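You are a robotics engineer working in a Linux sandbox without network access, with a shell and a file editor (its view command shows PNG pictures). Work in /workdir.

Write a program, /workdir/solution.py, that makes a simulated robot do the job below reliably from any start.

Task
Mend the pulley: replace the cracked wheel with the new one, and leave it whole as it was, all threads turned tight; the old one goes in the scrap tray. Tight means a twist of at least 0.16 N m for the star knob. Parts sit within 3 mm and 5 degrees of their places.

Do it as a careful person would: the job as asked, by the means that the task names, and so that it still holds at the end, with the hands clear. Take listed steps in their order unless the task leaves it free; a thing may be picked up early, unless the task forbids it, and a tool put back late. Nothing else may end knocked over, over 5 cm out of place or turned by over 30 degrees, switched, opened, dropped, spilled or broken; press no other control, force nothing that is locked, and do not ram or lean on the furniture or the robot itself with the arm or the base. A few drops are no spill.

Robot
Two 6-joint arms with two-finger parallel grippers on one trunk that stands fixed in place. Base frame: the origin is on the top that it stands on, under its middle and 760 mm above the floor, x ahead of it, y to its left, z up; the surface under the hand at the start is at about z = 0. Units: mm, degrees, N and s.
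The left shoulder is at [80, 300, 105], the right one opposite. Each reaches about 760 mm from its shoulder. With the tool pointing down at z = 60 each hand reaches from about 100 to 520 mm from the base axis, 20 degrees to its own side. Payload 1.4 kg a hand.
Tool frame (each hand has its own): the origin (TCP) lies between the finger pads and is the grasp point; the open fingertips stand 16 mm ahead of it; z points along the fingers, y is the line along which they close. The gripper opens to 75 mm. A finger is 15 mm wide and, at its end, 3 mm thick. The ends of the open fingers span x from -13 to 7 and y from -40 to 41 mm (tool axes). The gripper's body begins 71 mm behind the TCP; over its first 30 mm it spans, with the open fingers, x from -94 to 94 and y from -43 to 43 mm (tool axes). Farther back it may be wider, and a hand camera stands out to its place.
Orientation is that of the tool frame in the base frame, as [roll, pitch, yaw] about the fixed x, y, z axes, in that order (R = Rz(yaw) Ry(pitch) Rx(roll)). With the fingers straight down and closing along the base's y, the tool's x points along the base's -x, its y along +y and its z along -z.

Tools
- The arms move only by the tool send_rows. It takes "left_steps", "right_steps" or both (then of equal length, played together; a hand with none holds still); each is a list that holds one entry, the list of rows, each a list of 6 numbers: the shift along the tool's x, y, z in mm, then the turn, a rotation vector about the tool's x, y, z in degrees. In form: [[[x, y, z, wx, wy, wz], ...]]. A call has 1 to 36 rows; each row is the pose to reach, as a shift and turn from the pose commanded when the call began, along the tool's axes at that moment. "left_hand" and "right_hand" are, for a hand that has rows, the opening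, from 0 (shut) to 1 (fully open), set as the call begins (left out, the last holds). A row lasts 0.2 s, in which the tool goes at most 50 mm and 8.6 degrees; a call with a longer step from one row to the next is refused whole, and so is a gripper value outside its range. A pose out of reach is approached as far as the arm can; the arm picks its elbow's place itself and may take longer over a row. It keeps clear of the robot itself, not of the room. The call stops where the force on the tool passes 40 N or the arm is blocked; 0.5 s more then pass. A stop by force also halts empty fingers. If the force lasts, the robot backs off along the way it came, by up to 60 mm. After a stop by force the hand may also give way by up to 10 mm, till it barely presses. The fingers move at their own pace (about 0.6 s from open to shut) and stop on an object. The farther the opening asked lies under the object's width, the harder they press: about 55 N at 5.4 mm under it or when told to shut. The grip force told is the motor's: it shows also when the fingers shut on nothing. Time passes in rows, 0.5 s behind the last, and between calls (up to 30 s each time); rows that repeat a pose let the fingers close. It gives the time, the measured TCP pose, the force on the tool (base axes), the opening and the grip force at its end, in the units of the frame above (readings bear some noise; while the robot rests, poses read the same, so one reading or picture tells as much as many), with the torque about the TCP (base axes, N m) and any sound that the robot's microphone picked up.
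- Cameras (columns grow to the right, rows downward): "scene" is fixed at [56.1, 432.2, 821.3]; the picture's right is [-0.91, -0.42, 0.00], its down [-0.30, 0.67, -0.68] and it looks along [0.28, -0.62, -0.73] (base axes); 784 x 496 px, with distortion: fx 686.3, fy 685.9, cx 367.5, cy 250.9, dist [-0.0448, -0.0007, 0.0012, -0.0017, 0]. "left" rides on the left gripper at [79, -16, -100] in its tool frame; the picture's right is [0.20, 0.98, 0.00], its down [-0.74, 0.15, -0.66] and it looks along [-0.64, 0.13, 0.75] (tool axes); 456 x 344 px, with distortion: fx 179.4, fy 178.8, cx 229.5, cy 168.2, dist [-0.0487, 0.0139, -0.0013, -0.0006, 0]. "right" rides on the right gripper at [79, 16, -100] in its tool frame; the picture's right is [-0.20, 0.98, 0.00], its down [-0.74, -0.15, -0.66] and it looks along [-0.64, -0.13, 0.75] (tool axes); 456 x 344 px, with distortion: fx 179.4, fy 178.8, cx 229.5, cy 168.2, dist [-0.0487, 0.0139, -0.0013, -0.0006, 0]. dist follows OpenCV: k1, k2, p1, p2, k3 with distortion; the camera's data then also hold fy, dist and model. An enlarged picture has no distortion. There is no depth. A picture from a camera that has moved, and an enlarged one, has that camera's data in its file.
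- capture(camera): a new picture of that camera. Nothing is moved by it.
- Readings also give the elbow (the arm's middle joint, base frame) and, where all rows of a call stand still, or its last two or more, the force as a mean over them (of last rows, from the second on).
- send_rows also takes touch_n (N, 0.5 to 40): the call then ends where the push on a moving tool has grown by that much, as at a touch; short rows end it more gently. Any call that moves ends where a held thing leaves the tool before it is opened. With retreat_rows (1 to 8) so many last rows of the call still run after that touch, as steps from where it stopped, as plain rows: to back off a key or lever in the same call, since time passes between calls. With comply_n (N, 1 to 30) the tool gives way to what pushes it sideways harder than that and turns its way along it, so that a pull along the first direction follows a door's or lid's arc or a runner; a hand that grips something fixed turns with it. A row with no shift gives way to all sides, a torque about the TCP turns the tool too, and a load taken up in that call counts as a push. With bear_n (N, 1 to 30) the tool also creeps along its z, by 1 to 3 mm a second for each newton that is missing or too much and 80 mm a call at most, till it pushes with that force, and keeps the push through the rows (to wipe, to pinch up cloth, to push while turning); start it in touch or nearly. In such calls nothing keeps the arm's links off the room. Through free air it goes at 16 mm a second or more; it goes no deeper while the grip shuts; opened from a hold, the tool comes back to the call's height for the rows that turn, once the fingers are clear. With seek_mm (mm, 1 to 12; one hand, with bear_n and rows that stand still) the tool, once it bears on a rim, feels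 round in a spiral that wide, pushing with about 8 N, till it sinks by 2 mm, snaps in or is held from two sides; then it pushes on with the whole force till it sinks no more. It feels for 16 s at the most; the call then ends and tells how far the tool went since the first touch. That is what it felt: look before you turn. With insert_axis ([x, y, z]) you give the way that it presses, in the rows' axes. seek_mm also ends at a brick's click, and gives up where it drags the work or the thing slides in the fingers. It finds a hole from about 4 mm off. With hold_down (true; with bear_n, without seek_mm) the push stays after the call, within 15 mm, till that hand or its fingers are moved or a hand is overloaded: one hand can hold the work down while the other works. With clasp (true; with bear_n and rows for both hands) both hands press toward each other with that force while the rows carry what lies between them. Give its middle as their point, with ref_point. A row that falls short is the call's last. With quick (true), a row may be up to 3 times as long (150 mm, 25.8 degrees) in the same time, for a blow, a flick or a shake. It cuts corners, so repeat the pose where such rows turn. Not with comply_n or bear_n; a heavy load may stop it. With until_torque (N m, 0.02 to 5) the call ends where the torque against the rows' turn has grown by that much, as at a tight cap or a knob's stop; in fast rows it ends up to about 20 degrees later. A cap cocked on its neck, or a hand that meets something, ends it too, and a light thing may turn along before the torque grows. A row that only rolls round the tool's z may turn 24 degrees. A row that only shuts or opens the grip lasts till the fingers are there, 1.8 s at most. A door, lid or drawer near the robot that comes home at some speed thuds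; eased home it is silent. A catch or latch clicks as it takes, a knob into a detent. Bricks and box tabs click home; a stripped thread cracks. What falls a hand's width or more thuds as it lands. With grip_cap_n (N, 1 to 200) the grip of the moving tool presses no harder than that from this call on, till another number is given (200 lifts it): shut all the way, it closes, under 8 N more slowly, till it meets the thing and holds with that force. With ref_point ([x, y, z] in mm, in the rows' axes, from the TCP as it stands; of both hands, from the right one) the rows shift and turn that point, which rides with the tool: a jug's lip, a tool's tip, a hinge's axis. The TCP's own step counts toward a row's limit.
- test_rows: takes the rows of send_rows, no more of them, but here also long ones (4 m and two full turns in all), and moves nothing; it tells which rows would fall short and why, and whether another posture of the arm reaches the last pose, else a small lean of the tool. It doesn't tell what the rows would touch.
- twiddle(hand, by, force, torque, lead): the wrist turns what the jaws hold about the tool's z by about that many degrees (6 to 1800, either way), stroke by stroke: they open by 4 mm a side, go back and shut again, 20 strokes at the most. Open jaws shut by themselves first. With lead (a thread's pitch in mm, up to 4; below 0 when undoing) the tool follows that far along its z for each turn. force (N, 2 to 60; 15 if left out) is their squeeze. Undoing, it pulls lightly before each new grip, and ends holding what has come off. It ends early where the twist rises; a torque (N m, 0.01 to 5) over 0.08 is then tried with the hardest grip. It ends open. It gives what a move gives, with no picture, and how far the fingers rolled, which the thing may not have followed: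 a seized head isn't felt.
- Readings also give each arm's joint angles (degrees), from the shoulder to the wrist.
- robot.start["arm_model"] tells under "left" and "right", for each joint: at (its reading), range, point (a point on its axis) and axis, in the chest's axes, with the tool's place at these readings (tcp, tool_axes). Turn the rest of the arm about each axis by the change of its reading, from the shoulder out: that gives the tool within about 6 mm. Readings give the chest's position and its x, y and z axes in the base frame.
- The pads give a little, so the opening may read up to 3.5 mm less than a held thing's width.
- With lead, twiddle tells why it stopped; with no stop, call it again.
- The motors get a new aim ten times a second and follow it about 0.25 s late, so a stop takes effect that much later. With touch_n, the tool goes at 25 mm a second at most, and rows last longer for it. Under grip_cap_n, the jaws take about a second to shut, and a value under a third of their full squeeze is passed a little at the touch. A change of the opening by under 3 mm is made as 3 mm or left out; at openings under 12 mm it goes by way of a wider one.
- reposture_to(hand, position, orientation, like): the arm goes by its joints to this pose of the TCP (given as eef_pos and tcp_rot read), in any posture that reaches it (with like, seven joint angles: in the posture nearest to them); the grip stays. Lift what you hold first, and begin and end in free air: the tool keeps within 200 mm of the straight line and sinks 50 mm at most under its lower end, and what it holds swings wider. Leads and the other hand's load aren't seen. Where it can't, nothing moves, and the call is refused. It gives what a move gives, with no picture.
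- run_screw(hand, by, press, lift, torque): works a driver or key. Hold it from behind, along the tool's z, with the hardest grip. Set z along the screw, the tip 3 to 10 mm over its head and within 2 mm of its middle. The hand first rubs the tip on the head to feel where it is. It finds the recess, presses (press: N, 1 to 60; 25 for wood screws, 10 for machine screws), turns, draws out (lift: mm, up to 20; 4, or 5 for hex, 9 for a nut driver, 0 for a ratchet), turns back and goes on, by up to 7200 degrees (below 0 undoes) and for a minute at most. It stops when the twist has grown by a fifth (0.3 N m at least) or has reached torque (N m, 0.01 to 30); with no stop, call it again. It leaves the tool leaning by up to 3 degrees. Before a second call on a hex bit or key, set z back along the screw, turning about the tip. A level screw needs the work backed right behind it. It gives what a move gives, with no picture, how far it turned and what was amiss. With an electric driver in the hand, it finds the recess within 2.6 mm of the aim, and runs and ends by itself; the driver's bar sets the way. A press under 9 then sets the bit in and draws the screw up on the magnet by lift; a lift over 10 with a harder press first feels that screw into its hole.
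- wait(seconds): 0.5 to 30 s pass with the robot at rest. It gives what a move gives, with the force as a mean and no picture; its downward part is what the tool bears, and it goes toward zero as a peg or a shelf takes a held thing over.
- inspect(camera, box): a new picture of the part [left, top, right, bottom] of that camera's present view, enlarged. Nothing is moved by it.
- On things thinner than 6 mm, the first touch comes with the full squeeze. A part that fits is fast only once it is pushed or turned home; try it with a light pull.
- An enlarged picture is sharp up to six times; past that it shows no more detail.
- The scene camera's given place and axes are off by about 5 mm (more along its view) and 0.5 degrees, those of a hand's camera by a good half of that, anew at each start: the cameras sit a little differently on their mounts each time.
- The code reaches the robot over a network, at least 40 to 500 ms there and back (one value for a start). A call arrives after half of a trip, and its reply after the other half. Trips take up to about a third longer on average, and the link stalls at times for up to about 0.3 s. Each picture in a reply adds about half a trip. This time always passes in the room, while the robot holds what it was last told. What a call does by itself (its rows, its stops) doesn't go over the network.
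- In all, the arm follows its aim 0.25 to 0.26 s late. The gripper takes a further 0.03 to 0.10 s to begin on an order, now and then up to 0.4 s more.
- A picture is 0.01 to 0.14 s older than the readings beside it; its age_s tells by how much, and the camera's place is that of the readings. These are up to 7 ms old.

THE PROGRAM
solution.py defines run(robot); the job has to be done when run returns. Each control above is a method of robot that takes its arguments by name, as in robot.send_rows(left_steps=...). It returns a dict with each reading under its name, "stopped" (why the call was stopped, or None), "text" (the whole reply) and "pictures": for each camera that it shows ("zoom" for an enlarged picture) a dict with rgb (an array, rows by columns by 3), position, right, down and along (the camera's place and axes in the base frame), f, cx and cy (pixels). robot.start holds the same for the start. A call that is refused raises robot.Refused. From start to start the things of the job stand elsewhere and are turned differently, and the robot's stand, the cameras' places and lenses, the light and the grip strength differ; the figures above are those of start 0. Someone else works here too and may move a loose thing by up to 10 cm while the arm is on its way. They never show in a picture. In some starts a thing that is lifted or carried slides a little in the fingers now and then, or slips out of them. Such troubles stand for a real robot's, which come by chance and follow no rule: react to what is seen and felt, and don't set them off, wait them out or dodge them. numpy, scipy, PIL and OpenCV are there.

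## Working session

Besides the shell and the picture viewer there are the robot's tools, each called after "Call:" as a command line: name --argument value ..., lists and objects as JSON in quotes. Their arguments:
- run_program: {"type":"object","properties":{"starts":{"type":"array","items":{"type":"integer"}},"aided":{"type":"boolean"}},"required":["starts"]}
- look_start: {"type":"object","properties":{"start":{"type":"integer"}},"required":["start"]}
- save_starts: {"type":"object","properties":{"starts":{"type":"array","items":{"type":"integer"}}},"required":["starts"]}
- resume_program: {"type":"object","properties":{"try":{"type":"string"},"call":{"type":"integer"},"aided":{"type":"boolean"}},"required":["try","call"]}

Start 0 reads:
t: 0.0
left_eef_pos: [399.2, 296.2, 130.1]
left_tcp_rot: [-179.4, 0.4, -179.4]
left_ft_force: [0.0, -0.2, 0.5]
left_torque: [0.01, 0.01, 0.01]
left_finger_gap: 75.0
left_grasp_force: 0.1
left_joint angles: [0.2, 24.8, 0.0, 73.1, 81.7, 89.4, 0.8]
left_elbow: [191.0, 298.9, 345.0]
right_eef_pos: [399.9, -296.7, 130.6]
right_tcp_rot: [179.6, 0.5, 179.5]
right_ft_force: [-0.5, 0.8, 0.6]
right_torque: [0.0, 0.02, -0.03]
right_finger_gap: 75.0
right_grasp_force: 0.0
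right_joint angles: [0.3, 24.8, 0.0, 72.9, 81.8, 89.6, 0.8]
right_elbow: [191.2, -299.0, 345.1]
chest position: [0.1, 0.1, 104.9]
chest axes: [[1.0, 0.0, 0.0], [0.0, 1.0, 0.0], [0.0, 0.0, 1.0]]
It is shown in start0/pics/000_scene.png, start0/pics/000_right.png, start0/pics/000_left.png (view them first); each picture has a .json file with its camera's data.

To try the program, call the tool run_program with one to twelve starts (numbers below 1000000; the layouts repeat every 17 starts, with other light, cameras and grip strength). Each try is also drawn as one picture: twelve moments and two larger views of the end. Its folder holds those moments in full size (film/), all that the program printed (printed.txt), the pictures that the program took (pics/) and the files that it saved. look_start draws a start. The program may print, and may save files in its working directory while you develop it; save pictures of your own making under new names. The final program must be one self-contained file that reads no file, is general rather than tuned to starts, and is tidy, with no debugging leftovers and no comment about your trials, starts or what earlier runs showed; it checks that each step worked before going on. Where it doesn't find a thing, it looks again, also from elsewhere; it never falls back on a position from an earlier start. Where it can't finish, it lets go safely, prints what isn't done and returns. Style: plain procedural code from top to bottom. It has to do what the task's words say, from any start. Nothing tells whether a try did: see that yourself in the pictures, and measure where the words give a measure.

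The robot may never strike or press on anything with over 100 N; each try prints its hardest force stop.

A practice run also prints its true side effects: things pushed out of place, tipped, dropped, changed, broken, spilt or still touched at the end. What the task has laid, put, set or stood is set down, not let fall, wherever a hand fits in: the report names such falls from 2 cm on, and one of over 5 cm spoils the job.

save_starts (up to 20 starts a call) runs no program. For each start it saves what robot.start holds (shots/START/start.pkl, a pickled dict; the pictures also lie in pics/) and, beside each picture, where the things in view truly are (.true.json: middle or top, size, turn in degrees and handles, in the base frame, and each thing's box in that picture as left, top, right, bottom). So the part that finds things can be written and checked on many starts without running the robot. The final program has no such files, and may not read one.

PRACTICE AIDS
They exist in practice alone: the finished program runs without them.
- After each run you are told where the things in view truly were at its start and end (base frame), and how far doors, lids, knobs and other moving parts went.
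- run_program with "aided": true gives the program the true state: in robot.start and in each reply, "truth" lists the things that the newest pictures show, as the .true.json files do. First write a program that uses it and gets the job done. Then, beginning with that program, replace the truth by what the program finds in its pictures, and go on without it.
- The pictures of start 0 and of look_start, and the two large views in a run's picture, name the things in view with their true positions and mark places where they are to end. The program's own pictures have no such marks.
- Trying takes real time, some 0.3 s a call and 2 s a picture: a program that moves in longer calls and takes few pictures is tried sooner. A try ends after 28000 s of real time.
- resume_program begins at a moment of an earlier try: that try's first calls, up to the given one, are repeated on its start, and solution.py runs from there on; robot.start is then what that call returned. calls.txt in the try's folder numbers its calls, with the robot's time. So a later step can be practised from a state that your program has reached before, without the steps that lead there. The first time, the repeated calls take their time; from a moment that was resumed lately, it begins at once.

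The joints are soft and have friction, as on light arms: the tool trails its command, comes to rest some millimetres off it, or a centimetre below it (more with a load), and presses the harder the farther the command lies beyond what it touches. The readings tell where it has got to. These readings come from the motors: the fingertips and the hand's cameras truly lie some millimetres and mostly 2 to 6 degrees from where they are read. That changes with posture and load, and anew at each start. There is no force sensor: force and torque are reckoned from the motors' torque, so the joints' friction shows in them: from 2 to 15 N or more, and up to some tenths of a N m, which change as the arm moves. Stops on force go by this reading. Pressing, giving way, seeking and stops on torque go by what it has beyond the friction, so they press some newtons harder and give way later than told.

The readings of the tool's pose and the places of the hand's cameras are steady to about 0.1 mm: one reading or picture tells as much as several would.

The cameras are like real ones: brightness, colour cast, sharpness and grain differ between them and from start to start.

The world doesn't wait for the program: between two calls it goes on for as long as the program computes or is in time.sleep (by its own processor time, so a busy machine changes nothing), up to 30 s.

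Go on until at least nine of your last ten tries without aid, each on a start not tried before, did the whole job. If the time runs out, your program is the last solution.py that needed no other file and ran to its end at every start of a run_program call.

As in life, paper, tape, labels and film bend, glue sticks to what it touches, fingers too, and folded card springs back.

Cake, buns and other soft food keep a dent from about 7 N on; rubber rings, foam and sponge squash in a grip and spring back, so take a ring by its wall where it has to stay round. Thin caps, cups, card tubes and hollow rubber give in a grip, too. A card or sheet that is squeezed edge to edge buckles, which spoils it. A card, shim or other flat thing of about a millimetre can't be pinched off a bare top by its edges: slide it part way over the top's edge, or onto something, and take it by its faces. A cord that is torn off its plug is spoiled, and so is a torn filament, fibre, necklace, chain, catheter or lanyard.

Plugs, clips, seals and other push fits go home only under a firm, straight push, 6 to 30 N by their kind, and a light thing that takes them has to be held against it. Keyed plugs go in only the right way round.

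```bash
cd /workdir; ls -laR . | head -50; cat start0/pics/*.json; nproc; free -g; python3 -V; pip list 2>/dev/null
```

```text
.:
total 16
drwxr-xr-x  4 agent agent 4096 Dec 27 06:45 .
drwxr-xr-x 22 root  root  4096 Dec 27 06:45 ..
drwxr-xr-x  2 agent agent 4096 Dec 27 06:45 pics
drwxr-xr-x  3 agent agent 4096 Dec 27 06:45 start0

./pics:
total 8
drwxr-xr-x 2 agent agent 4096 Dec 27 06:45 .
drwxr-xr-x 4 agent agent 4096 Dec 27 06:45 ..

./start0:
total 12
drwxr-xr-x 3 agent agent 4096 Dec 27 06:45 .
drwxr-xr-x 4 agent agent 4096 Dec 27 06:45 ..
drwxr-xr-x 2 agent agent 4096 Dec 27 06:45 pics

./start0/pics:
total 1028
drwxr-xr-x 2 agent agent   4096 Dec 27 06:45 .
drwxr-xr-x 3 agent agent   4096 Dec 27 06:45 ..
-rw-r--r-- 1 agent agent    275 Jan  1  1970 000_left.json
-rw-r--r-- 1 agent agent 219198 Jan  1  1970 000_left.png
-rw-r--r-- 1 agent agent    277 Jan  1  1970 000_right.json
-rw-r--r-- 1 agent agent 237385 Jan  1  1970 000_right.png
-rw-r--r-- 1 agent agent    275 Jan  1  1970 000_scene.json
-rw-r--r-- 1 agent agent 571267 Jan  1  1970 000_scene.png
{"position": [320.3, 280.2, 229.4], "right": [-0.2136, 0.9768, -0.0114], "down": [0.7314, 0.1676, 0.661], "along": [0.6476, 0.1329, -0.7503], "f": 179.4, "cx": 229.5, "cy": 168.2, "fy": 178.8, "dist": [-0.0487, 0.0139, -0.0013, -0.0006, 0], "model": "radial", "age_s": 0.127}{"position": [320.2, -280.5, 229.1], "right": [0.2107, 0.9775, 0.0083], "down": [0.7311, -0.1632, 0.6624], "along": [0.6489, -0.1334, -0.7491], "f": 179.4, "cx": 229.5, "cy": 168.2, "fy": 178.8, "dist": [-0.0487, 0.0139, -0.0013, -0.0006, 0], "model": "radial", "age_s": 0.122}{"position": [56.1, 432.2, 821.3], "right": [-0.9093, -0.4161, 0.0], "down": [-0.3045, 0.6654, -0.6816], "along": [0.2836, -0.6198, -0.7318], "f": 686.3, "cx": 367.5, "cy":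 250.9, "fy": 685.9, "dist": [-0.0448, -0.0007, 0.0012, -0.0017, 0], "model": "radial", "age_s": 0.099}2
               total        used        free      shared  buff/cache   available
Mem:               3           0           3           0           0           3
Swap:              0           0           0
Python 3.13.15
```

View /workdir/start0/pics/000_scene.png

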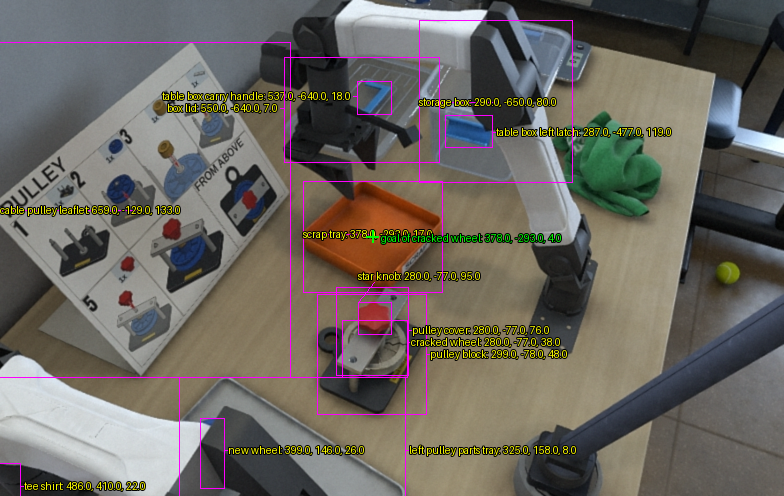

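View /workdir/start0/pics/000_right.png

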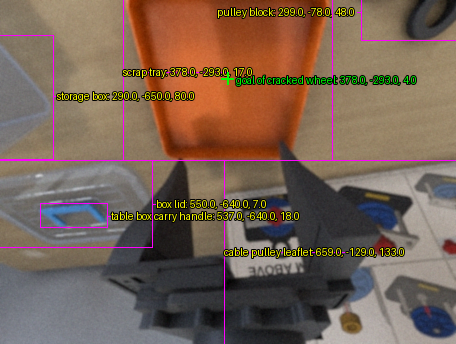

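View /workdir/start0/pics/000_left.png

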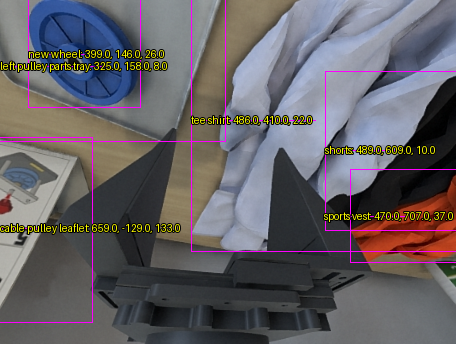

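Call:
save_starts --starts '[0,1,2,3,4,5,6,7,8,9,10,11,12,13,14,15,16]'

```text
shots/0: start.pkl, pics/000_scene.true.json, pics/000_right.true.json, pics/000_left.true.json
shots/1: start.pkl, pics/000_scene.true.json, pics/000_right.true.json, pics/000_left.true.json
shots/2: start.pkl, pics/000_scene.true.json, pics/000_right.true.json, pics/000_left.true.json
shots/3: start.pkl, pics/000_scene.true.json, pics/000_right.true.json, pics/000_left.true.json
shots/4: start.pkl, pics/000_scene.true.json, pics/000_right.true.json, pics/000_left.true.json
shots/5: start.pkl, pics/000_scene.true.json, pics/000_right.true.json, pics/000_left.true.json
shots/6: start.pkl, pics/000_scene.true.json, pics/000_right.true.json, pics/000_left.true.json
shots/7: start.pkl, pics/000_scene.true.json, pics/000_right.true.json, pics/000_left.true.json
shots/8: start.pkl, pics/000_scene.true.json, pics/000_right.true.json, pics/000_left.true.json
shots/9: start.pkl, pics/000_scene.true.json, pics/000_right.true.json, pics/000_left.true.json
shots/10: start.pkl, pics/000_scene.true.json, pics/000_right.true.json, pics/000_left.true.json
shots/11: start.pkl, pics/000_scene.true.json, pics/000_right.true.json, pics/000_left.true.json
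shots/12: start.pkl, pics/000_scene.true.json, pics/000_right.true.json, pics/000_left.true.json
shots/13: start.pkl, pics/000_scene.true.json, pics/000_right.true.json, pics/000_left.true.json
shots/14: start.pkl, pics/000_scene.true.json, pics/000_right.true.json, pics/000_left.true.json
shots/15: start.pkl, pics/000_scene.true.json, pics/000_right.true.json, pics/000_left.true.json
shots/16: start.pkl, pics/000_scene.true.json, pics/000_right.true.json, pics/000_left.true.json
```

```bash
cd /workdir; ls; ls shots/0 shots/0/pics; cat shots/0/pics/*scene*.true.json; python3 -c "
import cv2,numpy,scipy,PIL;print(cv2.__version__,numpy.__version__,scipy.__version__,PIL.__version__)"; python3 -c "import matplotlib"; python3 -c "import sklearn"; python3 -c "import torch"; which gcc
```

```text
pics
shots
start0
shots/0:
pics
start.pkl

shots/0/pics:
000_left.json
000_left.png
000_left.true.json
000_right.json
000_right.png
000_right.true.json
000_scene.json
000_scene.png
000_scene.true.json
{"time_s": 0.0, "things": [{"name": "pulley block", "centre": [299.0, -78.0, 48.0], "size": [152.0, 139.0, 96.0], "yaw": -93.0, "tilt": 0, "foot_top_z": [0.0, 96.0], "box": [317, 294, 426, 414]}, {"name": "new wheel", "centre": [399.0, 146.0, 26.0], "size": [88.0, 86.0, 44.0], "yaw": -100.0, "tilt": 0, "foot_top_z": [4.0, 48.0], "box": [200, 418, 224, 488]}, {"name": "pulley cover", "centre": [280.0, -77.0, 76.0], "size": [140.0, 36.0, 8.0], "yaw": -93.0, "tilt": 0, "foot_top_z": [72.0, 80.0], "box": [336, 287, 408, 375]}, {"name": "star knob", "centre": [280.0, -77.0, 95.0], "size": [43.0, 43.0, 28.0], "yaw": -93.0, "tilt": 0, "foot_top_z": [81.0, 109.0], "box": [358, 302, 391, 334]}, {"name": "cracked wheel", "centre": [280.0, -77.0, 38.0], "size": [88.0, 86.0, 44.0], "yaw": -93.0, "tilt":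 0, "foot_top_z": [16.0, 60.0], "box": [342, 320, 407, 377]}, {"name": "scrap tray", "top": [378.0, -293.0, 4.0], "size": [164.0, 164.0], "yaw": -102.0}, {"name": "scrap tray", "centre": [378.0, -293.0, 17.0], "size": [170.0, 170.0, 34.0], "yaw": -102.0, "tilt": 0, "foot_top_z": [0.0, 34.0], "box": [303, 181, 442, 292]}, {"name": "tee shirt", "centre": [486.0, 410.0, 22.0], "corners": [[301.0, 325.0, 9.0], [741.0, 296.0, 3.0], [746.0, 495.0, 13.0], [241.0, 445.0, 2.0]], "top_z": 77.0, "own_corners": [[741.0, 296.0, 3.0], [740.0, 459.0, 9.0], [396.0, 505.0, 35.0], [385.0, 303.0, 46.0]], "lies_open": 0.34, "neck": [265.0, 414.0, 8.0], "box": [-58, 463, 20, 524]}, {"name": "left pulley parts tray", "centre": [325.0, 158.0, 8.0], "size": [200.0, 300.0, 16.0], "yaw": -100.0, "tilt": 0, "foot_top_z": [0.0, 16.0], "box": [179, 377, 405, 526]}, {"name": "table box left latch", "centre": [287.0, -477.0, 119.0], "handles": [[287.0, -478.0, 111.0]], "moves": "turns", "axis": [-1.0, -0.02, 0.0], "pivot": [287.0, -484.0, 138.0], "now": 148.0, "shut_open": [0.0, 150.0], "box": [445, 115, 492, 147]}, {"name": "cable pulley leaflet", "centre": [659.0, -129.0, 133.0], "size": [420.0, 193.0, 265.0], "yaw": -91.0, "tilt": 0, "foot_top_z": [0.0, 265.0], "box": [-13, 42, 290, 377]}, {"name": "shorts", "centre": [489.0, 609.0, 10.0], "corners": [[279.0, 455.0, 2.0], [742.0, 538.0, 14.0], [689.0, 740.0, 13.0], [247.0, 740.0, 4.0]], "top_z": 40.0, "own_corners": [[227.0, 706.0, 2.0], [277.0, 475.0, 2.0], [742.0, 538.0, 14.0], [687.0, 736.0, 2.0]], "lies_open": 0.49, "neck": [722.0, 620.0, 6.0]}, {"name": "storage box", "centre": [290.0, -650.0, 80.0], "size": [326.0, 202.0, 160.0], "yaw": -89.0, "tilt": 0, "foot_top_z": [0.0, 160.0], "box": [419, 20, 572, 182]}, {"name": "table box carry handle",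 "centre": [537.0, -640.0, 18.0], "handles": [[526.0, -639.0, 18.0]], "moves": "turns", "axis": [0.03, 1.0, 0.0], "pivot": [570.0, -641.0, 18.0], "now": -0.0, "shut_open": [0.0, 92.0], "box": [357, 81, 391, 114]}, {"name": "box lid", "centre": [550.0, -640.0, 7.0], "size": [336.0, 212.0, 13.0], "yaw": -92.0, "tilt": 0, "foot_top_z": [0.0, 13.0], "box": [284, 57, 439, 162]}, {"name": "sports vest", "centre": [470.0, 707.0, 37.0], "corners": [[658.0, 605.0, 43.0], [698.0, 700.0, 13.0], [265.0, 766.0, 4.0], [282.0, 630.0, 31.0]], "top_z": 90.0, "own_corners": [[264.0, 747.0, 2.0], [693.0, 684.0, 9.0], [563.0, 715.0, 41.0], [338.0, 748.0, 40.0]], "lies_open": 0.3, "neck": [446.0, 721.0, 72.0]}]}4.12.0 2.3.5 1.16.1 12.3.0Traceback (most recent call last):
  File "<string>", line 1, in <module>
    import matplotlib
ModuleNotFoundError: No module named 'matplotlib'
Traceback (most recent call last):
  File "<string>", line 1, in <module>
    import sklearn
ModuleNotFoundError: No module named 'sklearn'
Traceback (most recent call last):
  File "<string>", line 1, in <module>
    import torch
ModuleNotFoundError: No module named 'torch'
which: no gcc in (/usr/local/sbin:/usr/local/bin:/usr/sbin:/usr/bin:/sbin:/bin)
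```

```bash
cd /workdir; mkdir -p w; cat > w/mont.py <<'E'
import sys,cv2,numpy as np
def mont(fs,out,cols=2,scale=1.0,lab=True):
    ims=[]
    for f in fs:
        im=cv2.imread(f) if isinstance(f,str) else f
        if scale!=1: im=cv2.resize(im,None,fx=scale,fy=scale,interpolation=cv2.INTER_AREA if scale<1 else cv2.INTER_CUBIC)
        if lab and isinstance(f,str): cv2.putText(im,f[-34:],(3,12),0,0.4,(0,255,255),1)
        ims.append(im)
    h=max(i.shape[0] for i in ims);w=max(i.shape[1] for i in ims)
    rows=(len(ims)+cols-1)//cols
    o=np.zeros((rows*h,cols*w,3),np.uint8)
    for k,i in enumerate(ims): o[k//cols*h:k//cols*h+i.shape[0],k%cols*w:k%cols*w+i.shape[1]]=i
    cv2.imwrite(out,o)
if __name__=='__main__':
    mont(sys.argv[4:],sys.argv[1],int(sys.argv[2]),float(sys.argv[3]))
E
python3 w/mont.py w/a.png 2 1 shots/{0,1,2,3,4,5}/pics/000_scene.png
python3 w/mont.py w/b.png 2 1 shots/{6,7,8,9,10,11}/pics/000_scene.png
python3 w/mont.py w/c.png 2 1 shots/{12,13,14,15,16}/pics/000_scene.png
python3 - <<'E'
import json,pickle
for s in range(17):
    d={}
    for c in ['scene','left','right']:
        for t in json.load(open(f'shots/{s}/pics/000_{c}.true.json'))['things']:
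            if 'centre' in t: d[t['name']]=t
    st=pickle.load(open(f'shots/{s}/start.pkl','rb'))
    print(s,st['pictures']['scene']['position'],st['left_eef_pos'],st['right_eef_pos'])
    for n,t in d.items():
        if any(k in n for k in ['pulley','wheel','knob','scrap','tray']): print('   ',n,t['centre'],t.get('size'),t.get('yaw'))
    print('    other:',[n for n in d if not any(k in n for k in ['pulley','wheel','knob','scrap','tray'])])
st=pickle.load(open(f'shots/0/start.pkl','rb'))
for k,v in st.items():
    if k!='pictures':print(k,v)
print({k:v for k,v in st['pictures']['left'].items() if k!='rgb'})
E
```

```text
0 [ 56.1 432.2 821.3] [399.2, 296.2, 130.1] [399.9, -296.7, 130.6]
    pulley block [299.0, -78.0, 48.0] [152.0, 139.0, 96.0] -93.0
    new wheel [399.0, 146.0, 26.0] [88.0, 86.0, 44.0] -100.0
    pulley cover [280.0, -77.0, 76.0] [140.0, 36.0, 8.0] -93.0
    star knob [280.0, -77.0, 95.0] [43.0, 43.0, 28.0] -93.0
    cracked wheel [280.0, -77.0, 38.0] [88.0, 86.0, 44.0] -93.0
    scrap tray [378.0, -293.0, 17.0] [170.0, 170.0, 34.0] -102.0
    left pulley parts tray [325.0, 158.0, 8.0] [200.0, 300.0, 16.0] -100.0
    cable pulley leaflet [659.0, -129.0, 133.0] [420.0, 193.0, 265.0] -91.0
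    other: ['tee shirt', 'table box left latch', 'shorts', 'storage box', 'table box carry handle', 'box lid', 'sports vest']
1 [-41.1 813.5 933.6] [399.6, 296.6, 130.1] [399.2, -297.1, 130.5]
    pulley block [222.0, -42.0, 48.0] [152.0, 139.0, 96.0] -71.0
    new wheel [413.0, 194.0, 26.0] [88.0, 86.0, 44.0] -90.0
    pulley cover [204.0, -48.0, 76.0] [140.0, 36.0, 8.0] -71.0
    star knob [204.0, -48.0, 95.0] [43.0, 43.0, 28.0] -71.0
    cracked wheel [204.0, -48.0, 38.0] [88.0, 86.0, 44.0] -71.0
    scrap tray [364.0, -259.0, 17.0] [170.0, 170.0, 34.0] -91.0
    left pulley parts tray [338.0, 194.0, 8.0] [200.0, 300.0, 16.0] -90.0
    cable pulley leaflet [645.0, -73.0, 133.0] [420.0, 193.0, 265.0] -97.0
    other: ['table box left latch', 'tee shirt', 'storage box', 'table box carry handle', 'box lid', 'shorts']
2 [-419.6  778.4 1321. ] [399.3, 296.2, 130.2] [399.7, -297.3, 130.6]
    pulley block [326.0, 4.0, 48.0] [152.0, 139.0, 96.0] -110.0
    new wheel [365.0, 229.0, 26.0] [88.0, 86.0, 44.0] -88.0
    pulley cover [308.0, 11.0, 76.0] [140.0, 36.0, 8.0] -110.0
    star knob [308.0, 11.0, 95.0] [43.0, 43.0, 28.0] -110.0
    cracked wheel [308.0, 11.0, 38.0] [88.0, 86.0, 44.0] -110.0
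    scrap tray [336.0, -211.0, 17.0] [170.0, 170.0, 34.0] -76.0
    left pulley parts tray [290.0, 225.0, 8.0] [200.0, 300.0, 16.0] -88.0
    cable pulley leaflet [588.0, -15.0, 133.0] [420.0, 193.0, 265.0] -82.0
    other: ['table box left latch', 'tee shirt', 'table box carry handle', 'box lid', 'storage box', 'shorts']
3 [-168.6  300.8  788.6] [399.0, 297.1, 130.0] [399.5, -296.7, 130.4]
    pulley block [306.0, 21.0, 48.0] [152.0, 139.0, 96.0] -76.0
    new wheel [353.0, 231.0, 26.0] [88.0, 86.0, 44.0] -91.0
    pulley cover [287.0, 16.0, 76.0] [140.0, 36.0, 8.0] -76.0
    star knob [287.0, 16.0, 95.0] [43.0, 43.0, 28.0] -76.0
    cracked wheel [287.0, 16.0, 38.0] [88.0, 86.0, 44.0] -76.0
    left pulley parts tray [278.0, 232.0, 8.0] [200.0, 300.0, 16.0] -91.0
    scrap tray [272.0, -201.0, 17.0] [170.0, 170.0, 34.0] -87.0
    cable pulley leaflet [583.0, 41.0, 133.0] [420.0, 193.0, 265.0] -80.0
    other: ['table box left latch', 'tee shirt', 'table box carry handle', 'box lid', 'storage box', 'shorts']
4 [ 18.5 -93.6 925.1] [399.6, 296.0, 125.0] [399.9, -296.5, 130.8]
    pulley block [389.0, -43.0, 48.0] [152.0, 139.0, 96.0] -104.0
    new wheel [396.0, 225.0, 26.0] [88.0, 86.0, 44.0] -81.0
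    pulley cover [370.0, -38.0, 76.0] [140.0, 36.0, 8.0] -104.0
    star knob [370.0, -38.0, 95.0] [43.0, 43.0, 28.0] -104.0
    cracked wheel [370.0, -38.0, 38.0] [88.0, 86.0, 44.0] -104.0
    scrap tray [374.0, -246.0, 17.0] [170.0, 170.0, 34.0] -87.0
    left pulley parts tray [322.0, 214.0, 8.0] [200.0, 300.0, 16.0] -81.0
    cable pulley leaflet [630.0, -18.0, 133.0] [420.0, 193.0, 265.0] -99.0
    other: ['table box left latch', 'tee shirt', 'storage box', 'table box carry handle', 'box lid', 'shorts']
5 [-284.  -653.5  937.8] [399.6, 296.6, 130.3] [399.3, -296.7, 130.7]
    pulley block [275.0, 15.0, 48.0] [152.0, 139.0, 96.0] -123.0
    new wheel [445.0, 265.0, 26.0] [88.0, 86.0, 44.0] -84.0
    pulley cover [258.0, 25.0, 76.0] [140.0, 36.0, 8.0] -123.0
    star knob [258.0, 25.0, 95.0] [43.0, 43.0, 28.0] -123.0
    cracked wheel [258.0, 25.0, 38.0] [88.0, 86.0, 44.0] -123.0
    left pulley parts tray [370.0, 258.0, 8.0] [200.0, 300.0, 16.0] -84.0
    scrap tray [404.0, -215.0, 17.0] [170.0, 170.0, 34.0] -96.0
    cable pulley leaflet [688.0, 9.0, 133.0] [420.0, 193.0, 265.0] -104.0
    other: ['table box left latch', 'storage box', 'tee shirt', 'table box carry handle', 'box lid']
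6 [-101.2  663.7 1049.8] [399.3, 296.7, 124.1] [399.6, -296.8, 130.6]
    pulley block [247.0, -2.0, 48.0] [152.0, 139.0, 96.0] -118.0
    new wheel [396.0, 235.0, 26.0] [88.0, 86.0, 44.0] -84.0
    pulley cover [230.0, 7.0, 76.0] [140.0, 36.0, 8.0] -118.0
    star knob [230.0, 7.0, 95.0] [43.0, 43.0, 28.0] -118.0
    cracked wheel [230.0, 7.0, 38.0] [88.0, 86.0, 44.0] -118.0
    left pulley parts tray [321.0, 227.0, 8.0] [200.0, 300.0, 16.0] -84.0
    scrap tray [319.0, -229.0, 17.0] [170.0, 170.0, 34.0] -98.0
    cable pulley leaflet [665.0, -14.0, 133.0] [420.0, 193.0, 265.0] -85.0
    other: ['table box left latch', 'tee shirt', 'storage box', 'table box carry handle', 'box lid', 'green t-shirt', 'shorts']
7 [-309.  -506.8 1104.9] [399.6, 296.9, 131.3] [399.5, -296.7, 130.6]
    pulley block [176.0, 0.0, 48.0] [152.0, 139.0, 96.0] -88.0
    new wheel [369.0, 202.0, 26.0] [88.0, 86.0, 44.0] -89.0
    pulley cover [157.0, -1.0, 76.0] [140.0, 36.0, 8.0] -88.0
    star knob [157.0, -1.0, 95.0] [43.0, 43.0, 28.0] -88.0
    cracked wheel [157.0, -1.0, 38.0] [88.0, 86.0, 44.0] -88.0
    left pulley parts tray [294.0, 201.0, 8.0] [200.0, 300.0, 16.0] -89.0
    scrap tray [273.0, -182.0, 17.0] [170.0, 170.0, 34.0] -93.0
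    cable pulley leaflet [606.0, 9.0, 133.0] [420.0, 193.0, 265.0] -98.0
    other: ['table box left latch', 'tee shirt', 'table box carry handle', 'box lid', 'storage box', 'shorts']
8 [ -87.4 -452.3  753.5] [399.6, 296.5, 130.2] [399.5, -296.8, 130.8]
    pulley block [358.0, -8.0, 48.0] [152.0, 139.0, 96.0] -97.0
    new wheel [353.0, 222.0, 26.0] [88.0, 86.0, 44.0] -90.0
    pulley cover [339.0, -6.0, 76.0] [140.0, 36.0, 8.0] -97.0
    star knob [339.0, -6.0, 95.0] [43.0, 43.0, 28.0] -97.0
    cracked wheel [339.0, -6.0, 38.0] [88.0, 86.0, 44.0] -97.0
    scrap tray [314.0, -236.0, 17.0] [170.0, 170.0, 34.0] -92.0
    left pulley parts tray [278.0, 222.0, 8.0] [200.0, 300.0, 16.0] -90.0
    cable pulley leaflet [576.0, 0.0, 133.0] [420.0, 193.0, 265.0] -85.0
    other: ['table box left latch', 'tee shirt', 'table box carry handle', 'box lid', 'storage box', 'shorts']
9 [ 55.8 113.1 997.7] [399.7, 296.2, 130.4] [399.5, -296.7, 130.7]
    pulley block [253.0, 37.0, 48.0] [152.0, 139.0, 96.0] -89.0
    new wheel [458.0, 283.0, 26.0] [88.0, 86.0, 44.0] -87.0
    pulley cover [233.0, 36.0, 76.0] [140.0, 36.0, 8.0] -89.0
    star knob [233.0, 36.0, 95.0] [43.0, 43.0, 28.0] -89.0
    cracked wheel [233.0, 36.0, 38.0] [88.0, 86.0, 44.0] -89.0
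    left pulley parts tray [383.0, 279.0, 8.0] [200.0, 300.0, 16.0] -87.0
    scrap tray [352.0, -231.0, 17.0] [170.0, 170.0, 34.0] -68.0
    cable pulley leaflet [709.0, -3.0, 133.0] [420.0, 193.0, 265.0] -86.0
    other: ['table box left latch', 'storage box', 'tee shirt', 'table box carry handle', 'box lid', 'green t-shirt', 'table box right latch']
10 [-309.6  589.7  943.9] [399.5, 296.1, 130.6] [399.3, -297.0, 130.4]
    pulley block [392.0, -35.0, 48.0] [152.0, 139.0, 96.0] -92.0
    new wheel [390.0, 214.0, 26.0] [88.0, 86.0, 44.0] -83.0
    pulley cover [373.0, -34.0, 76.0] [140.0, 36.0, 8.0] -92.0
    star knob [373.0, -34.0, 95.0] [43.0, 43.0, 28.0] -92.0
    cracked wheel [373.0, -34.0, 38.0] [88.0, 86.0, 44.0] -92.0
    scrap tray [342.0, -250.0, 17.0] [170.0, 170.0, 34.0] -92.0
    left pulley parts tray [316.0, 205.0, 8.0] [200.0, 300.0, 16.0] -83.0
    cable pulley leaflet [655.0, 14.0, 133.0] [420.0, 193.0, 265.0] -84.0
    other: ['table box left latch', 'tee shirt', 'storage box', 'table box carry handle', 'box lid', 'shorts']
11 [240.7  98.3 976.1] [399.1, 296.4, 130.7] [399.1, -297.1, 130.3]
    pulley block [375.0, 8.0, 48.0] [152.0, 139.0, 96.0] -84.0
    new wheel [442.0, 231.0, 26.0] [88.0, 86.0, 44.0] -100.0
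    pulley cover [355.0, 6.0, 76.0] [140.0, 36.0, 8.0] -84.0
    star knob [355.0, 6.0, 95.0] [43.0, 43.0, 28.0] -84.0
    cracked wheel [355.0, 6.0, 38.0] [88.0, 86.0, 44.0] -84.0
    scrap tray [409.0, -243.0, 17.0] [170.0, 170.0, 34.0] -85.0
    left pulley parts tray [369.0, 244.0, 8.0] [200.0, 300.0, 16.0] -100.0
    cable pulley leaflet [708.0, 21.0, 133.0] [420.0, 193.0, 265.0] -98.0
    other: ['table box left latch', 'storage box', 'tee shirt', 'table box carry handle', 'box lid', 'green t-shirt', 'table box right latch']
12 [-692.3  886.   978.6] [399.4, 296.6, 131.5] [399.9, -296.8, 130.7]
    pulley block [395.0, -21.0, 48.0] [152.0, 139.0, 96.0] -84.0
    new wheel [394.0, 223.0, 26.0] [88.0, 86.0, 44.0] -93.0
    pulley cover [376.0, -23.0, 76.0] [140.0, 36.0, 8.0] -84.0
    star knob [376.0, -23.0, 95.0] [43.0, 43.0, 28.0] -84.0
    cracked wheel [376.0, -23.0, 38.0] [88.0, 86.0, 44.0] -84.0
    scrap tray [328.0, -224.0, 17.0] [170.0, 170.0, 34.0] -89.0
    left pulley parts tray [319.0, 227.0, 8.0] [200.0, 300.0, 16.0] -93.0
    cable pulley leaflet [610.0, -5.0, 133.0] [420.0, 193.0, 265.0] -87.0
    other: ['table box left latch', 'tee shirt', 'storage box', 'table box carry handle', 'box lid', 'shorts']
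13 [ -84.7 -730.9 1019.5] [399.6, 296.4, 115.0] [399.7, -297.0, 130.9]
    pulley block [291.0, 1.0, 48.0] [152.0, 139.0, 96.0] -71.0
    new wheel [442.0, 255.0, 26.0] [88.0, 86.0, 44.0] -89.0
    pulley cover [272.0, -5.0, 76.0] [140.0, 36.0, 8.0] -71.0
    star knob [272.0, -5.0, 95.0] [43.0, 43.0, 28.0] -71.0
    cracked wheel [272.0, -5.0, 38.0] [88.0, 86.0, 44.0] -71.0
    left pulley parts tray [367.0, 253.0, 8.0] [200.0, 300.0, 16.0] -89.0
    scrap tray [434.0, -212.0, 17.0] [170.0, 170.0, 34.0] -83.0
    cable pulley leaflet [665.0, 5.0, 133.0] [420.0, 193.0, 265.0] -96.0
    other: ['table box left latch', 'storage box', 'tee shirt', 'table box carry handle', 'box lid', 'shorts']
14 [-366.4  997.5 1241.4] [399.8, 296.4, 109.1] [399.2, -297.1, 130.6]
    pulley block [222.0, -13.0, 48.0] [152.0, 139.0, 96.0] -95.0
    new wheel [365.0, 256.0, 26.0] [88.0, 86.0, 44.0] -92.0
    pulley cover [202.0, -11.0, 76.0] [140.0, 36.0, 8.0] -95.0
    star knob [202.0, -11.0, 95.0] [43.0, 43.0, 28.0] -95.0
    cracked wheel [202.0, -11.0, 38.0] [88.0, 86.0, 44.0] -95.0
    scrap tray [330.0, -243.0, 17.0] [170.0, 170.0, 34.0] -109.0
    left pulley parts tray [290.0, 259.0, 8.0] [200.0, 300.0, 16.0] -92.0
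    cable pulley leaflet [616.0, -18.0, 133.0] [420.0, 193.0, 265.0] -88.0
    other: ['table box left latch', 'tee shirt', 'table box carry handle', 'box lid', 'storage box', 'shorts']
15 [-257.3 -710.6  948.3] [399.4, 296.8, 110.8] [399.8, -296.7, 130.6]
    pulley block [319.0, 14.0, 48.0] [152.0, 139.0, 96.0] -106.0
    new wheel [405.0, 235.0, 26.0] [88.0, 86.0, 44.0] -98.0
    pulley cover [301.0, 20.0, 76.0] [140.0, 36.0, 8.0] -106.0
    star knob [301.0, 20.0, 95.0] [43.0, 43.0, 28.0] -106.0
    cracked wheel [301.0, 20.0, 38.0] [88.0, 86.0, 44.0] -106.0
    left pulley parts tray [331.0, 246.0, 8.0] [200.0, 300.0, 16.0] -98.0
    scrap tray [304.0, -227.0, 17.0] [170.0, 170.0, 34.0] -104.0
    cable pulley leaflet [617.0, 31.0, 133.0] [420.0, 193.0, 265.0] -91.0
    other: ['table box left latch', 'tee shirt', 'storage box', 'table box carry handle', 'box lid', 'green t-shirt', 'shorts']
16 [-205.3  350.7  795.6] [399.3, 295.9, 118.1] [399.8, -297.0, 130.5]
    pulley block [206.0, -56.0, 48.0] [152.0, 139.0, 96.0] -88.0
    new wheel [353.0, 168.0, 26.0] [88.0, 86.0, 44.0] -87.0
    pulley cover [187.0, -57.0, 76.0] [140.0, 36.0, 8.0] -88.0
    star knob [187.0, -57.0, 95.0] [43.0, 43.0, 28.0] -88.0
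    cracked wheel [187.0, -57.0, 38.0] [88.0, 86.0, 44.0] -88.0
    scrap tray [283.0, -288.0, 17.0] [170.0, 170.0, 34.0] -75.0
    left pulley parts tray [278.0, 164.0, 8.0] [200.0, 300.0, 16.0] -87.0
    cable pulley leaflet [577.0, -6.0, 133.0] [420.0, 193.0, 265.0] -86.0
    other: ['tee shirt', 'table box left latch', 'table box carry handle', 'box lid', 'storage box', 'shorts']
stopped None
text t: 0.0
left_eef_pos: [399.2, 296.2, 130.1]
left_tcp_rot: [-179.4, 0.4, -179.4]
left_ft_force: [0.0, -0.2, 0.5]
left_torque: [0.01, 0.01, 0.01]
left_finger_gap: 75.0
left_grasp_force: 0.1
left_joint angles: [0.2, 24.8, 0.0, 73.1, 81.7, 89.4, 0.8]
left_elbow: [191.0, 298.9, 345.0]
right_eef_pos: [399.9, -296.7, 130.6]
right_tcp_rot: [179.6, 0.5, 179.5]
right_ft_force: [-0.5, 0.8, 0.6]
right_torque: [0.0, 0.02, -0.03]
right_finger_gap: 75.0
right_grasp_force: 0.0
right_joint angles: [0.3, 24.8, 0.0, 72.9, 81.8, 89.6, 0.8]
right_elbow: [191.2, -299.0, 345.1]
chest position: [0.1, 0.1, 104.9]
chest axes: [[1.0, 0.0, 0.0], [0.0, 1.0, 0.0], [0.0, 0.0, 1.0]]
t 0.0
left_eef_pos [399.2, 296.2, 130.1]
left_tcp_rot [-179.4, 0.4, -179.4]
left_ft_force [0.0, -0.2, 0.5]
left_torque [0.01, 0.01, 0.01]
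left_finger_gap 75.0
left_grasp_force 0.1
left_joint angles [0.2, 24.8, 0.0, 73.1, 81.7, 89.4, 0.8]
left_elbow [191.0, 298.9, 345.0]
right_eef_pos [399.9, -296.7, 130.6]
right_tcp_rot [179.6, 0.5, 179.5]
right_ft_force [-0.5, 0.8, 0.6]
right_torque [0.0, 0.02, -0.03]
right_finger_gap 75.0
right_grasp_force 0.0
right_joint angles [0.3, 24.8, 0.0, 72.9, 81.8, 89.6, 0.8]
right_elbow [191.2, -299.0, 345.1]
chest position [0.1, 0.1, 104.9]
chest axes [[1.0, 0.0, 0.0], [0.0, 1.0, 0.0], [0.0, 0.0, 1.0]]
arm_model {'left': {'at': [0.22, 24.78, 0.0, 73.1, 81.69, 89.43, 0.84], 'range': [[-148.0, 173.0], [-88.0, 118.0], [0.0, 0.0], [2.0, 175.0], [-88.0, 88.0], [2.0, 178.0], [-118.0, 118.0]], 'point': [[60.0, 300.0, -40.9], [80.0, 299.9, 0.0], [80.0, 299.9, 0.0], [190.7, 299.5, 239.7], [441.6, 298.5, 265.6], [481.6, 298.4, 191.9], [442.4, 298.2, 156.3]], 'axis': [[0.0, 0.0, -1.0], [0.0039, 1.0, 0.0], [0.0, 0.0, 0.0], [0.0039, 1.0, 0.0], [0.0039, 1.0, 0.0], [1.0, -0.0039, 0.0074], [-0.0074, 0.0099, 0.9999]], 'slides': [False, False, False, False, False, False, False], 'tcp': [399.3, 296.4, 25.0], 'tool_axes': [[-0.9999, -0.0107, -0.0073], [-0.0106, 0.9999, -0.01], [0.0074, -0.0099, -0.9999]]}, 'right': {'at': [0.26, 24.84, 0.0, 72.86, 81.81, 89.63, 0.76], 'range': [[-148.0, 173.0], [-88.0, 118.0], [0.0, 0.0], [2.0, 175.0], [-88.0, 88.0], [2.0, 178.0], [-118.0, 118.0]], 'point': [[60.0, -300.0, -40.9], [80.0, -299.9, 0.0], [80.0, -299.9, 0.0], [190.9, -299.4, 239.6], [441.7, -298.2, 266.2], [481.9, -298.1, 192.6], [442.7, -298.0, 156.9]], 'axis': [[0.0, 0.0, 1.0], [-0.0046, 1.0, 0.0], [0.0, 0.0, 0.0], [-0.0046, 1.0, 0.0], [-0.0046, 1.0, 0.0], [-1.0, -0.0046, -0.0086], [0.0086, 0.0064, -0.9999]], 'slides': [False, False, False, False, False, False, False], 'tcp': [399.8, -296.8, 25.6],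 'tool_axes': [[-0.9999, 0.0086, -0.0085], [0.0086, 0.9999, 0.0065], [0.0086, 0.0064, -0.9999]]}}
{'position': array([320.3, 280.2, 229.4]), 'right': array([-0.2136,  0.9768, -0.0114]), 'down': array([0.7314, 0.1676, 0.661 ]), 'along': array([ 0.6476,  0.1329, -0.7503]), 'f': 179.4, 'cx': 229.5, 'cy': 168.2, 'fy': 178.8, 'dist': array([-0.0487,  0.0139, -0.0013, -0.0006,  0.    ]), 'model': 'radial', 'age_s': 0.127}
```

View /workdir/w/a.png

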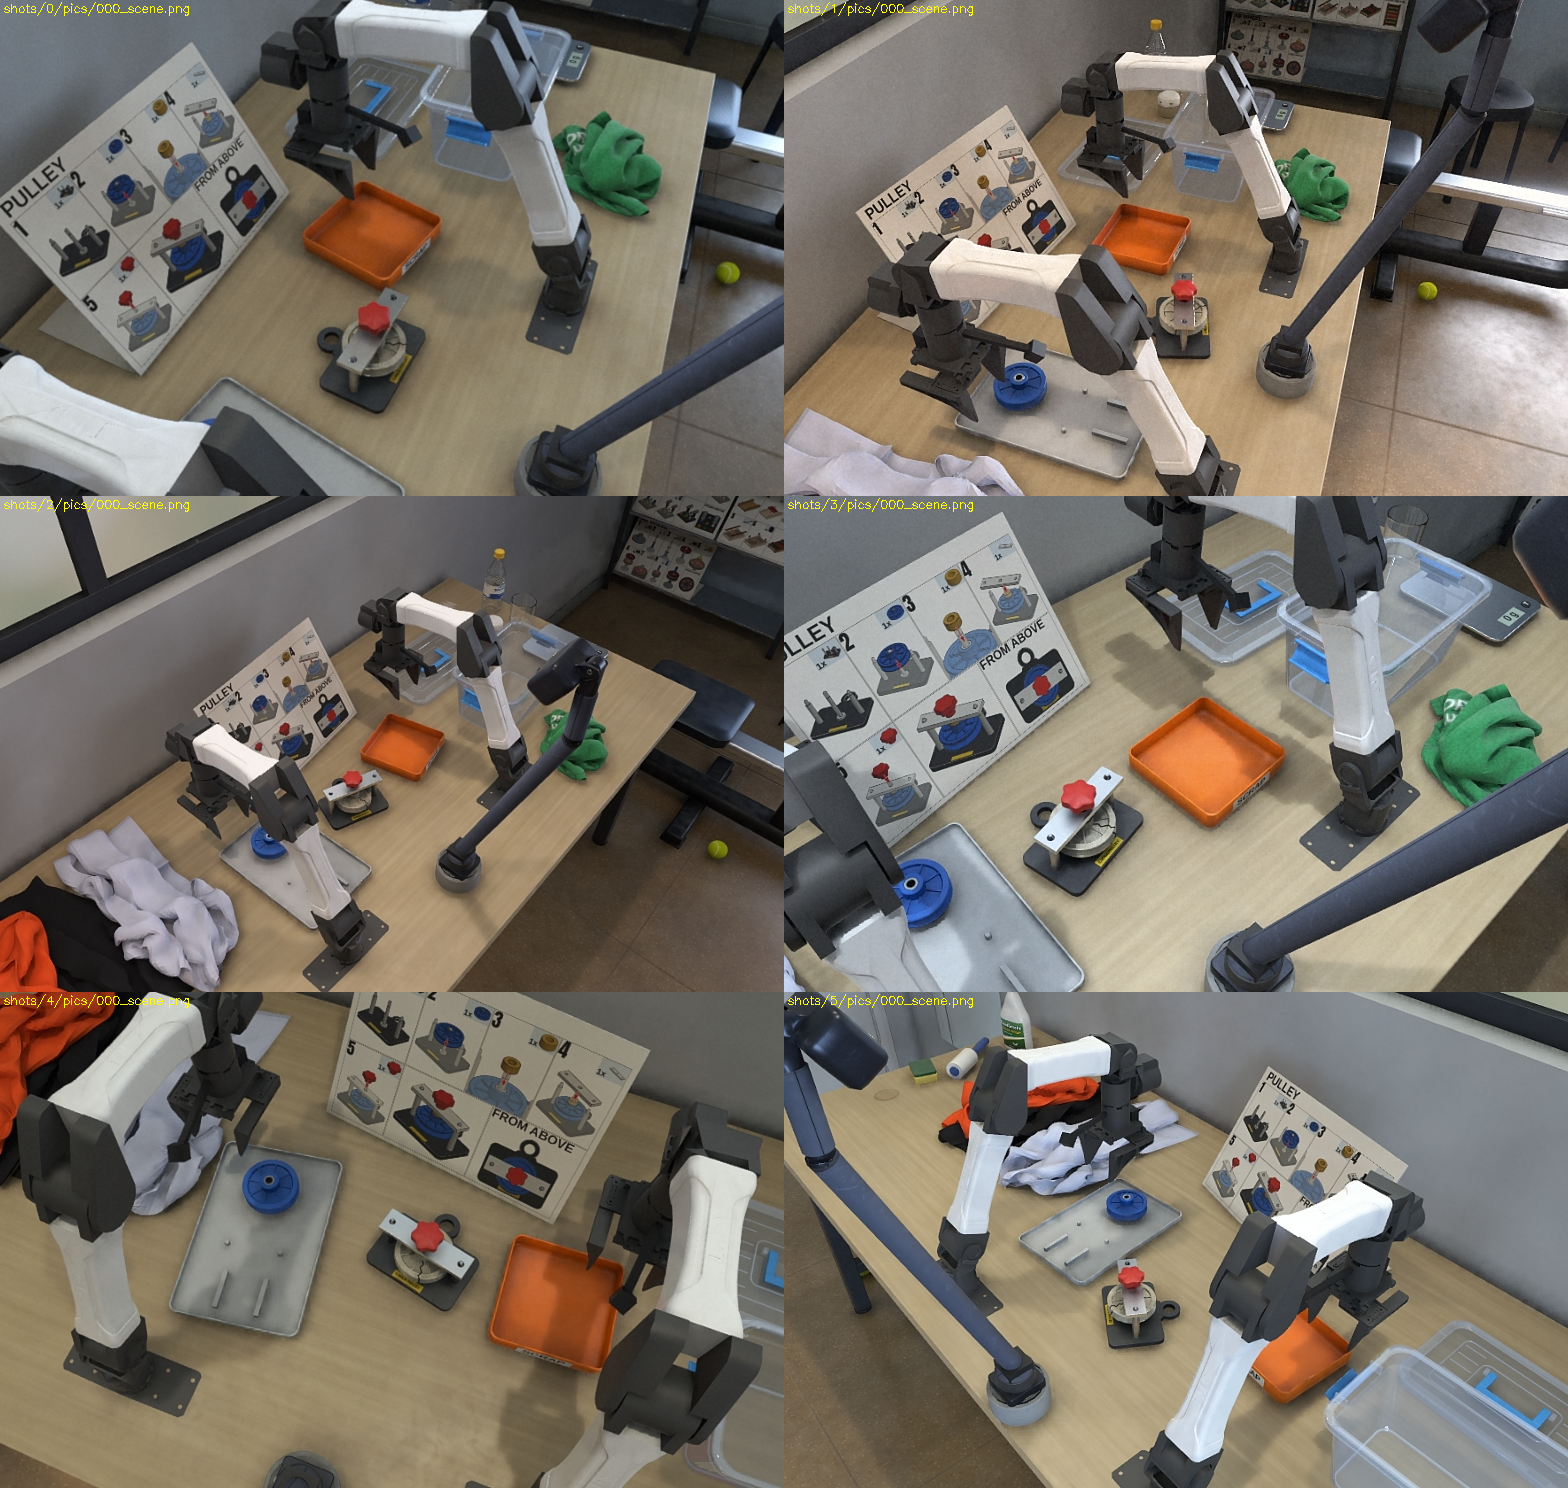

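```bash
cd /workdir; cat > solution.py <<'E'
import numpy as np
def proj(p, X):
    d=np.array(X,float)-p['position']
    return p['cx']+p['f']*d@p['right']/(d@p['along']), p['cy']+p['f']*d@p['down']/(d@p['along'])
def run(robot):
    p=robot.start['pictures']['scene']
    T={t['name']:t for t in robot.start['truth']} if isinstance(robot.start['truth'],list) else robot.start['truth']
    print(type(robot.start['truth']), robot.start.keys())
    print(robot.start['truth'])
    for box in ([325,0,660,235],[340,0,500,110],[480,40,640,150],[380,90,560,230],[355,200,485,325],[160,140,350,350],[190,230,300,330],[225,155,315,235]):
        r=robot.inspect(camera='scene',box=box)
        print({k:(v if k!='rgb' else v.shape) for k,v in r['pictures']['zoom'].items()}, r.keys(), r['text'])
    r=robot.capture(camera='left')
    print(r.keys(),r['text'])
    r=robot.inspect(camera='left',box=[0,0,228,172])
    print({k:(v if k!='rgb' else v.shape) for k,v in r['pictures']['zoom'].items()}, r.keys(), r['text'])
    r=robot.send_rows(left_steps=[[[0,0,-20,0,0,0],[0,0,-40,0,0,0]]])
    print(r.keys(),r['text'],r['pictures'].keys())
    r=robot.wait(seconds=1)
    print(r.keys(),r['text'],r['pictures'].keys())
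    r=robot.test_rows(left_steps=[[[0,200,-20,0,0,0],[0,500,-40,0,0,0]]])
    print(r)
    print([a for a in dir(robot)])
E
```

```text
(no output)
```

Call:
run_program --starts '[4]' --aided true

```text
start 4: the program ran to its end; ended at 5 s after 13 calls; force stops 0; side effects: none; picture: runs/002_start4/film.png
truly, at the start (base frame, mm): pulley block middle [389.0, -43.0, 48.0], turned -104.0 degrees; new wheel middle [396.0, 225.0, 26.0], turned -81.0 degrees; pulley cover middle [370.0, -38.0, 76.0], turned -104.0 degrees; star knob middle [370.0, -38.0, 95.0], turned -104.0 degrees; cracked wheel middle [370.0, -38.0, 38.0], turned -104.0 degrees; scrap tray top [374.0, -246.0, 4.0], turned -87.0 degrees; scrap tray middle [374.0, -246.0, 17.0], turned -87.0 degrees; left pulley parts tray middle [322.0, 214.0, 8.0], turned -81.0 degrees; table box left latch middle [287.0, -427.0, 119.0], turned to 148.0 degrees (shut 0.0, open 150.0); tee shirt middle [486.0, 460.0, 22.0], its own corners (two of the hem, then the upper outer ends) [[741.0, 346.0, 3.0], [740.0, 509.0, 9.0], [396.0, 555.0, 35.0], [385.0, 353.0, 46.0]], the middle of its top edge [265.0, 464.0, 8.0], 34% lying open; storage box middle [290.0, -600.0, 80.0], turned -89.0 degrees; table box carry handle middle [537.0, -590.0, 18.0], turned to -0.0 degrees (shut 0.0, open 92.0); box lid middle [550.0, -590.0, 7.0], turned -92.0 degrees; cable pulley leaflet middle [630.0, -18.0, 133.0], turned -99.0 degrees; shorts middle [489.0, 659.0, 10.0], its own corners (two of the hem, then the upper outer ends) [[227.0, 756.0, 2.0], [277.0, 525.0, 2.0], [742.0, 588.0, 14.0], [687.0, 786.0, 2.0]], the middle of its top edge [722.0, 670.0, 6.0], 49% lying open
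truly, at the end (base frame, mm): pulley block middle [389.0, -43.0, 48.0], turned -104.0 degrees; new wheel middle [396.0, 225.0, 26.0], turned -81.0 degrees; pulley cover middle [370.0, -38.0, 76.0], turned -104.0 degrees; star knob middle [370.0, -38.0, 95.0], turned -104.0 degrees; cracked wheel middle [370.0, -38.0, 38.0], turned -104.0 degrees; scrap tray top [374.0, -246.0, 4.0], turned -87.0 degrees; scrap tray middle [374.0, -246.0, 17.0], turned -87.0 degrees; table box left latch middle [287.0, -427.0, 119.0], turned to 148.0 degrees (shut 0.0, open 150.0); left pulley parts tray middle [322.0, 214.0, 8.0], turned -81.0 degrees; tee shirt middle [486.0, 460.0, 22.0], its own corners (two of the hem, then the upper outer ends) [[741.0, 346.0, 3.0], [740.0, 509.0, 9.0], [396.0, 555.0, 35.0], [385.0, 353.0, 46.0]], the middle of its top edge [265.0, 464.0, 8.0], 34% lying open; storage box middle [290.0, -600.0, 80.0], turned -89.0 degrees; table box carry handle middle [537.0, -590.0, 18.0], turned to -0.0 degrees (shut 0.0, open 92.0); box lid middle [550.0, -590.0, 7.0], turned -92.0 degrees; cable pulley leaflet middle [630.0, -18.0, 133.0], turned -99.0 degrees; shorts middle [489.0, 659.0, 10.0], its own corners (two of the hem, then the upper outer ends) [[227.0, 756.0, 2.0], [277.0, 525.0, 2.0], [742.0, 588.0, 14.0], [687.0, 786.0, 2.0]], the middle of its top edge [722.0, 670.0, 6.0], 49% lying open
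truly, parts that move: table box left latch turns from 0 (shut) to 150 (open) degrees: 148 at the start, 148 to 148 on the way, 148 at the end; table box carry handle turns from 0 (shut) to 92 (open) degrees: -0 at the start, -0 to -0 on the way, -0 at the end
name': 'cracked wheel', 'centre': [370.0, -38.0, 38.0], 'size': [88.0, 86.0, 44.0], 'yaw': -104.0, 'tilt': 0, 'foot_top_z': [16.0, 60.0]}, {'name': 'scrap tray', 'top': [374.0, -246.0, 4.0], 'size': [164.0, 164.0], 'yaw': -87.0}, {'name': 'scrap tray', 'centre': [374.0, -246.0, 17.0], 'size': [170.0, 170.0, 34.0], 'yaw': -87.0, 'tilt': 0, 'foot_top_z': [0.0, 34.0]}, {'name': 'table box left latch', 'centre': [287.0, -427.0, 119.0], 'handles': [[287.0, -428.0, 111.0]], 'moves': 'turns', 'axis': [-1.0, -0.02, 0.0], 'pivot': [287.0, -434.0, 138.0], 'now': 148.0, 'shut_open': [0.0, 150.0]}, {'name': 'left pulley parts tray', 'centre': [322.0, 214.0, 8.0], 'size': [200.0, 300.0, 16.0], 'yaw': -81.0, 'tilt': 0, 'foot_top_z': [0.0, 16.0]}, {'name': 'tee shirt', 'centre': [486.0, 460.0, 22.0], 'corners': [[301.0, 375.0, 9.0], [741.0, 346.0, 3.0], [746.0, 545.0, 13.0], [241.0, 495.0, 2.0]], 'top_z': 77.0, 'own_corners': [[741.0, 346.0, 3.0], [740.0, 509.0, 9.0], [396.0, 555.0, 35.0], [385.0, 353.0, 46.0]], 'lies_open': 0.34, 'neck': [265.0, 464.0, 8.0]}, {'name': 'storage box', 'centre': [290.0, -600.0, 80.0], 'size': [326.0, 202.0, 160.0], 'yaw': -89.0, 'tilt': 0, 'foot_top_z': [0.0, 160.0]}, {'name': 'table box carry handle', 'centre': [537.0, -590.0, 18.0], 'handles': [[526.0, -589.0, 18.0]], 'moves': 'turns', 'axis': [0.03, 1.0, 0.0], 'pivot': [570.0, -591.0, 18.0], 'now': -0.0, 'shut_open': [0.0, 92.0]}, {'name': 'box lid', 'centre': [550.0, -590.0, 7.0], 'size': [336.0, 212.0, 13.0], 'yaw': -92.0, 'tilt': 0, 'foot_top_z':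 [0.0, 13.0]}, {'name': 'cable pulley leaflet', 'centre': [630.0, -18.0, 133.0], 'size': [420.0, 193.0, 265.0], 'yaw': -99.0, 'tilt': 0, 'foot_top_z': [0.0, 265.0]}, {'name': 'shorts', 'centre': [489.0, 659.0, 10.0], 'corners': [[279.0, 505.0, 2.0], [742.0, 588.0, 14.0], [689.0, 790.0, 13.0], [247.0, 790.0, 4.0]], 'top_z': 40.0, 'own_corners': [[227.0, 756.0, 2.0], [277.0, 525.0, 2.0], [742.0, 588.0, 14.0], [687.0, 786.0, 2.0]], 'lies_open': 0.49, 'neck': [722.0, 670.0, 6.0]}], 'pictures': {}}
['Refused', '__class__', '__delattr__', '__dict__', '__dir__', '__doc__', '__eq__', '__firstlineno__', '__format__', '__ge__', '__getattr__', '__getattribute__', '__getstate__', '__gt__', '__hash__', '__init__', '__init_subclass__', '__le__', '__lt__', '__module__', '__ne__', '__new__', '__reduce__', '__reduce_ex__', '__repr__', '__setattr__', '__sizeof__', '__static_attributes__', '__str__', '__subclasshook__', '__weakref__', '_answer', '_n', 'start']
```

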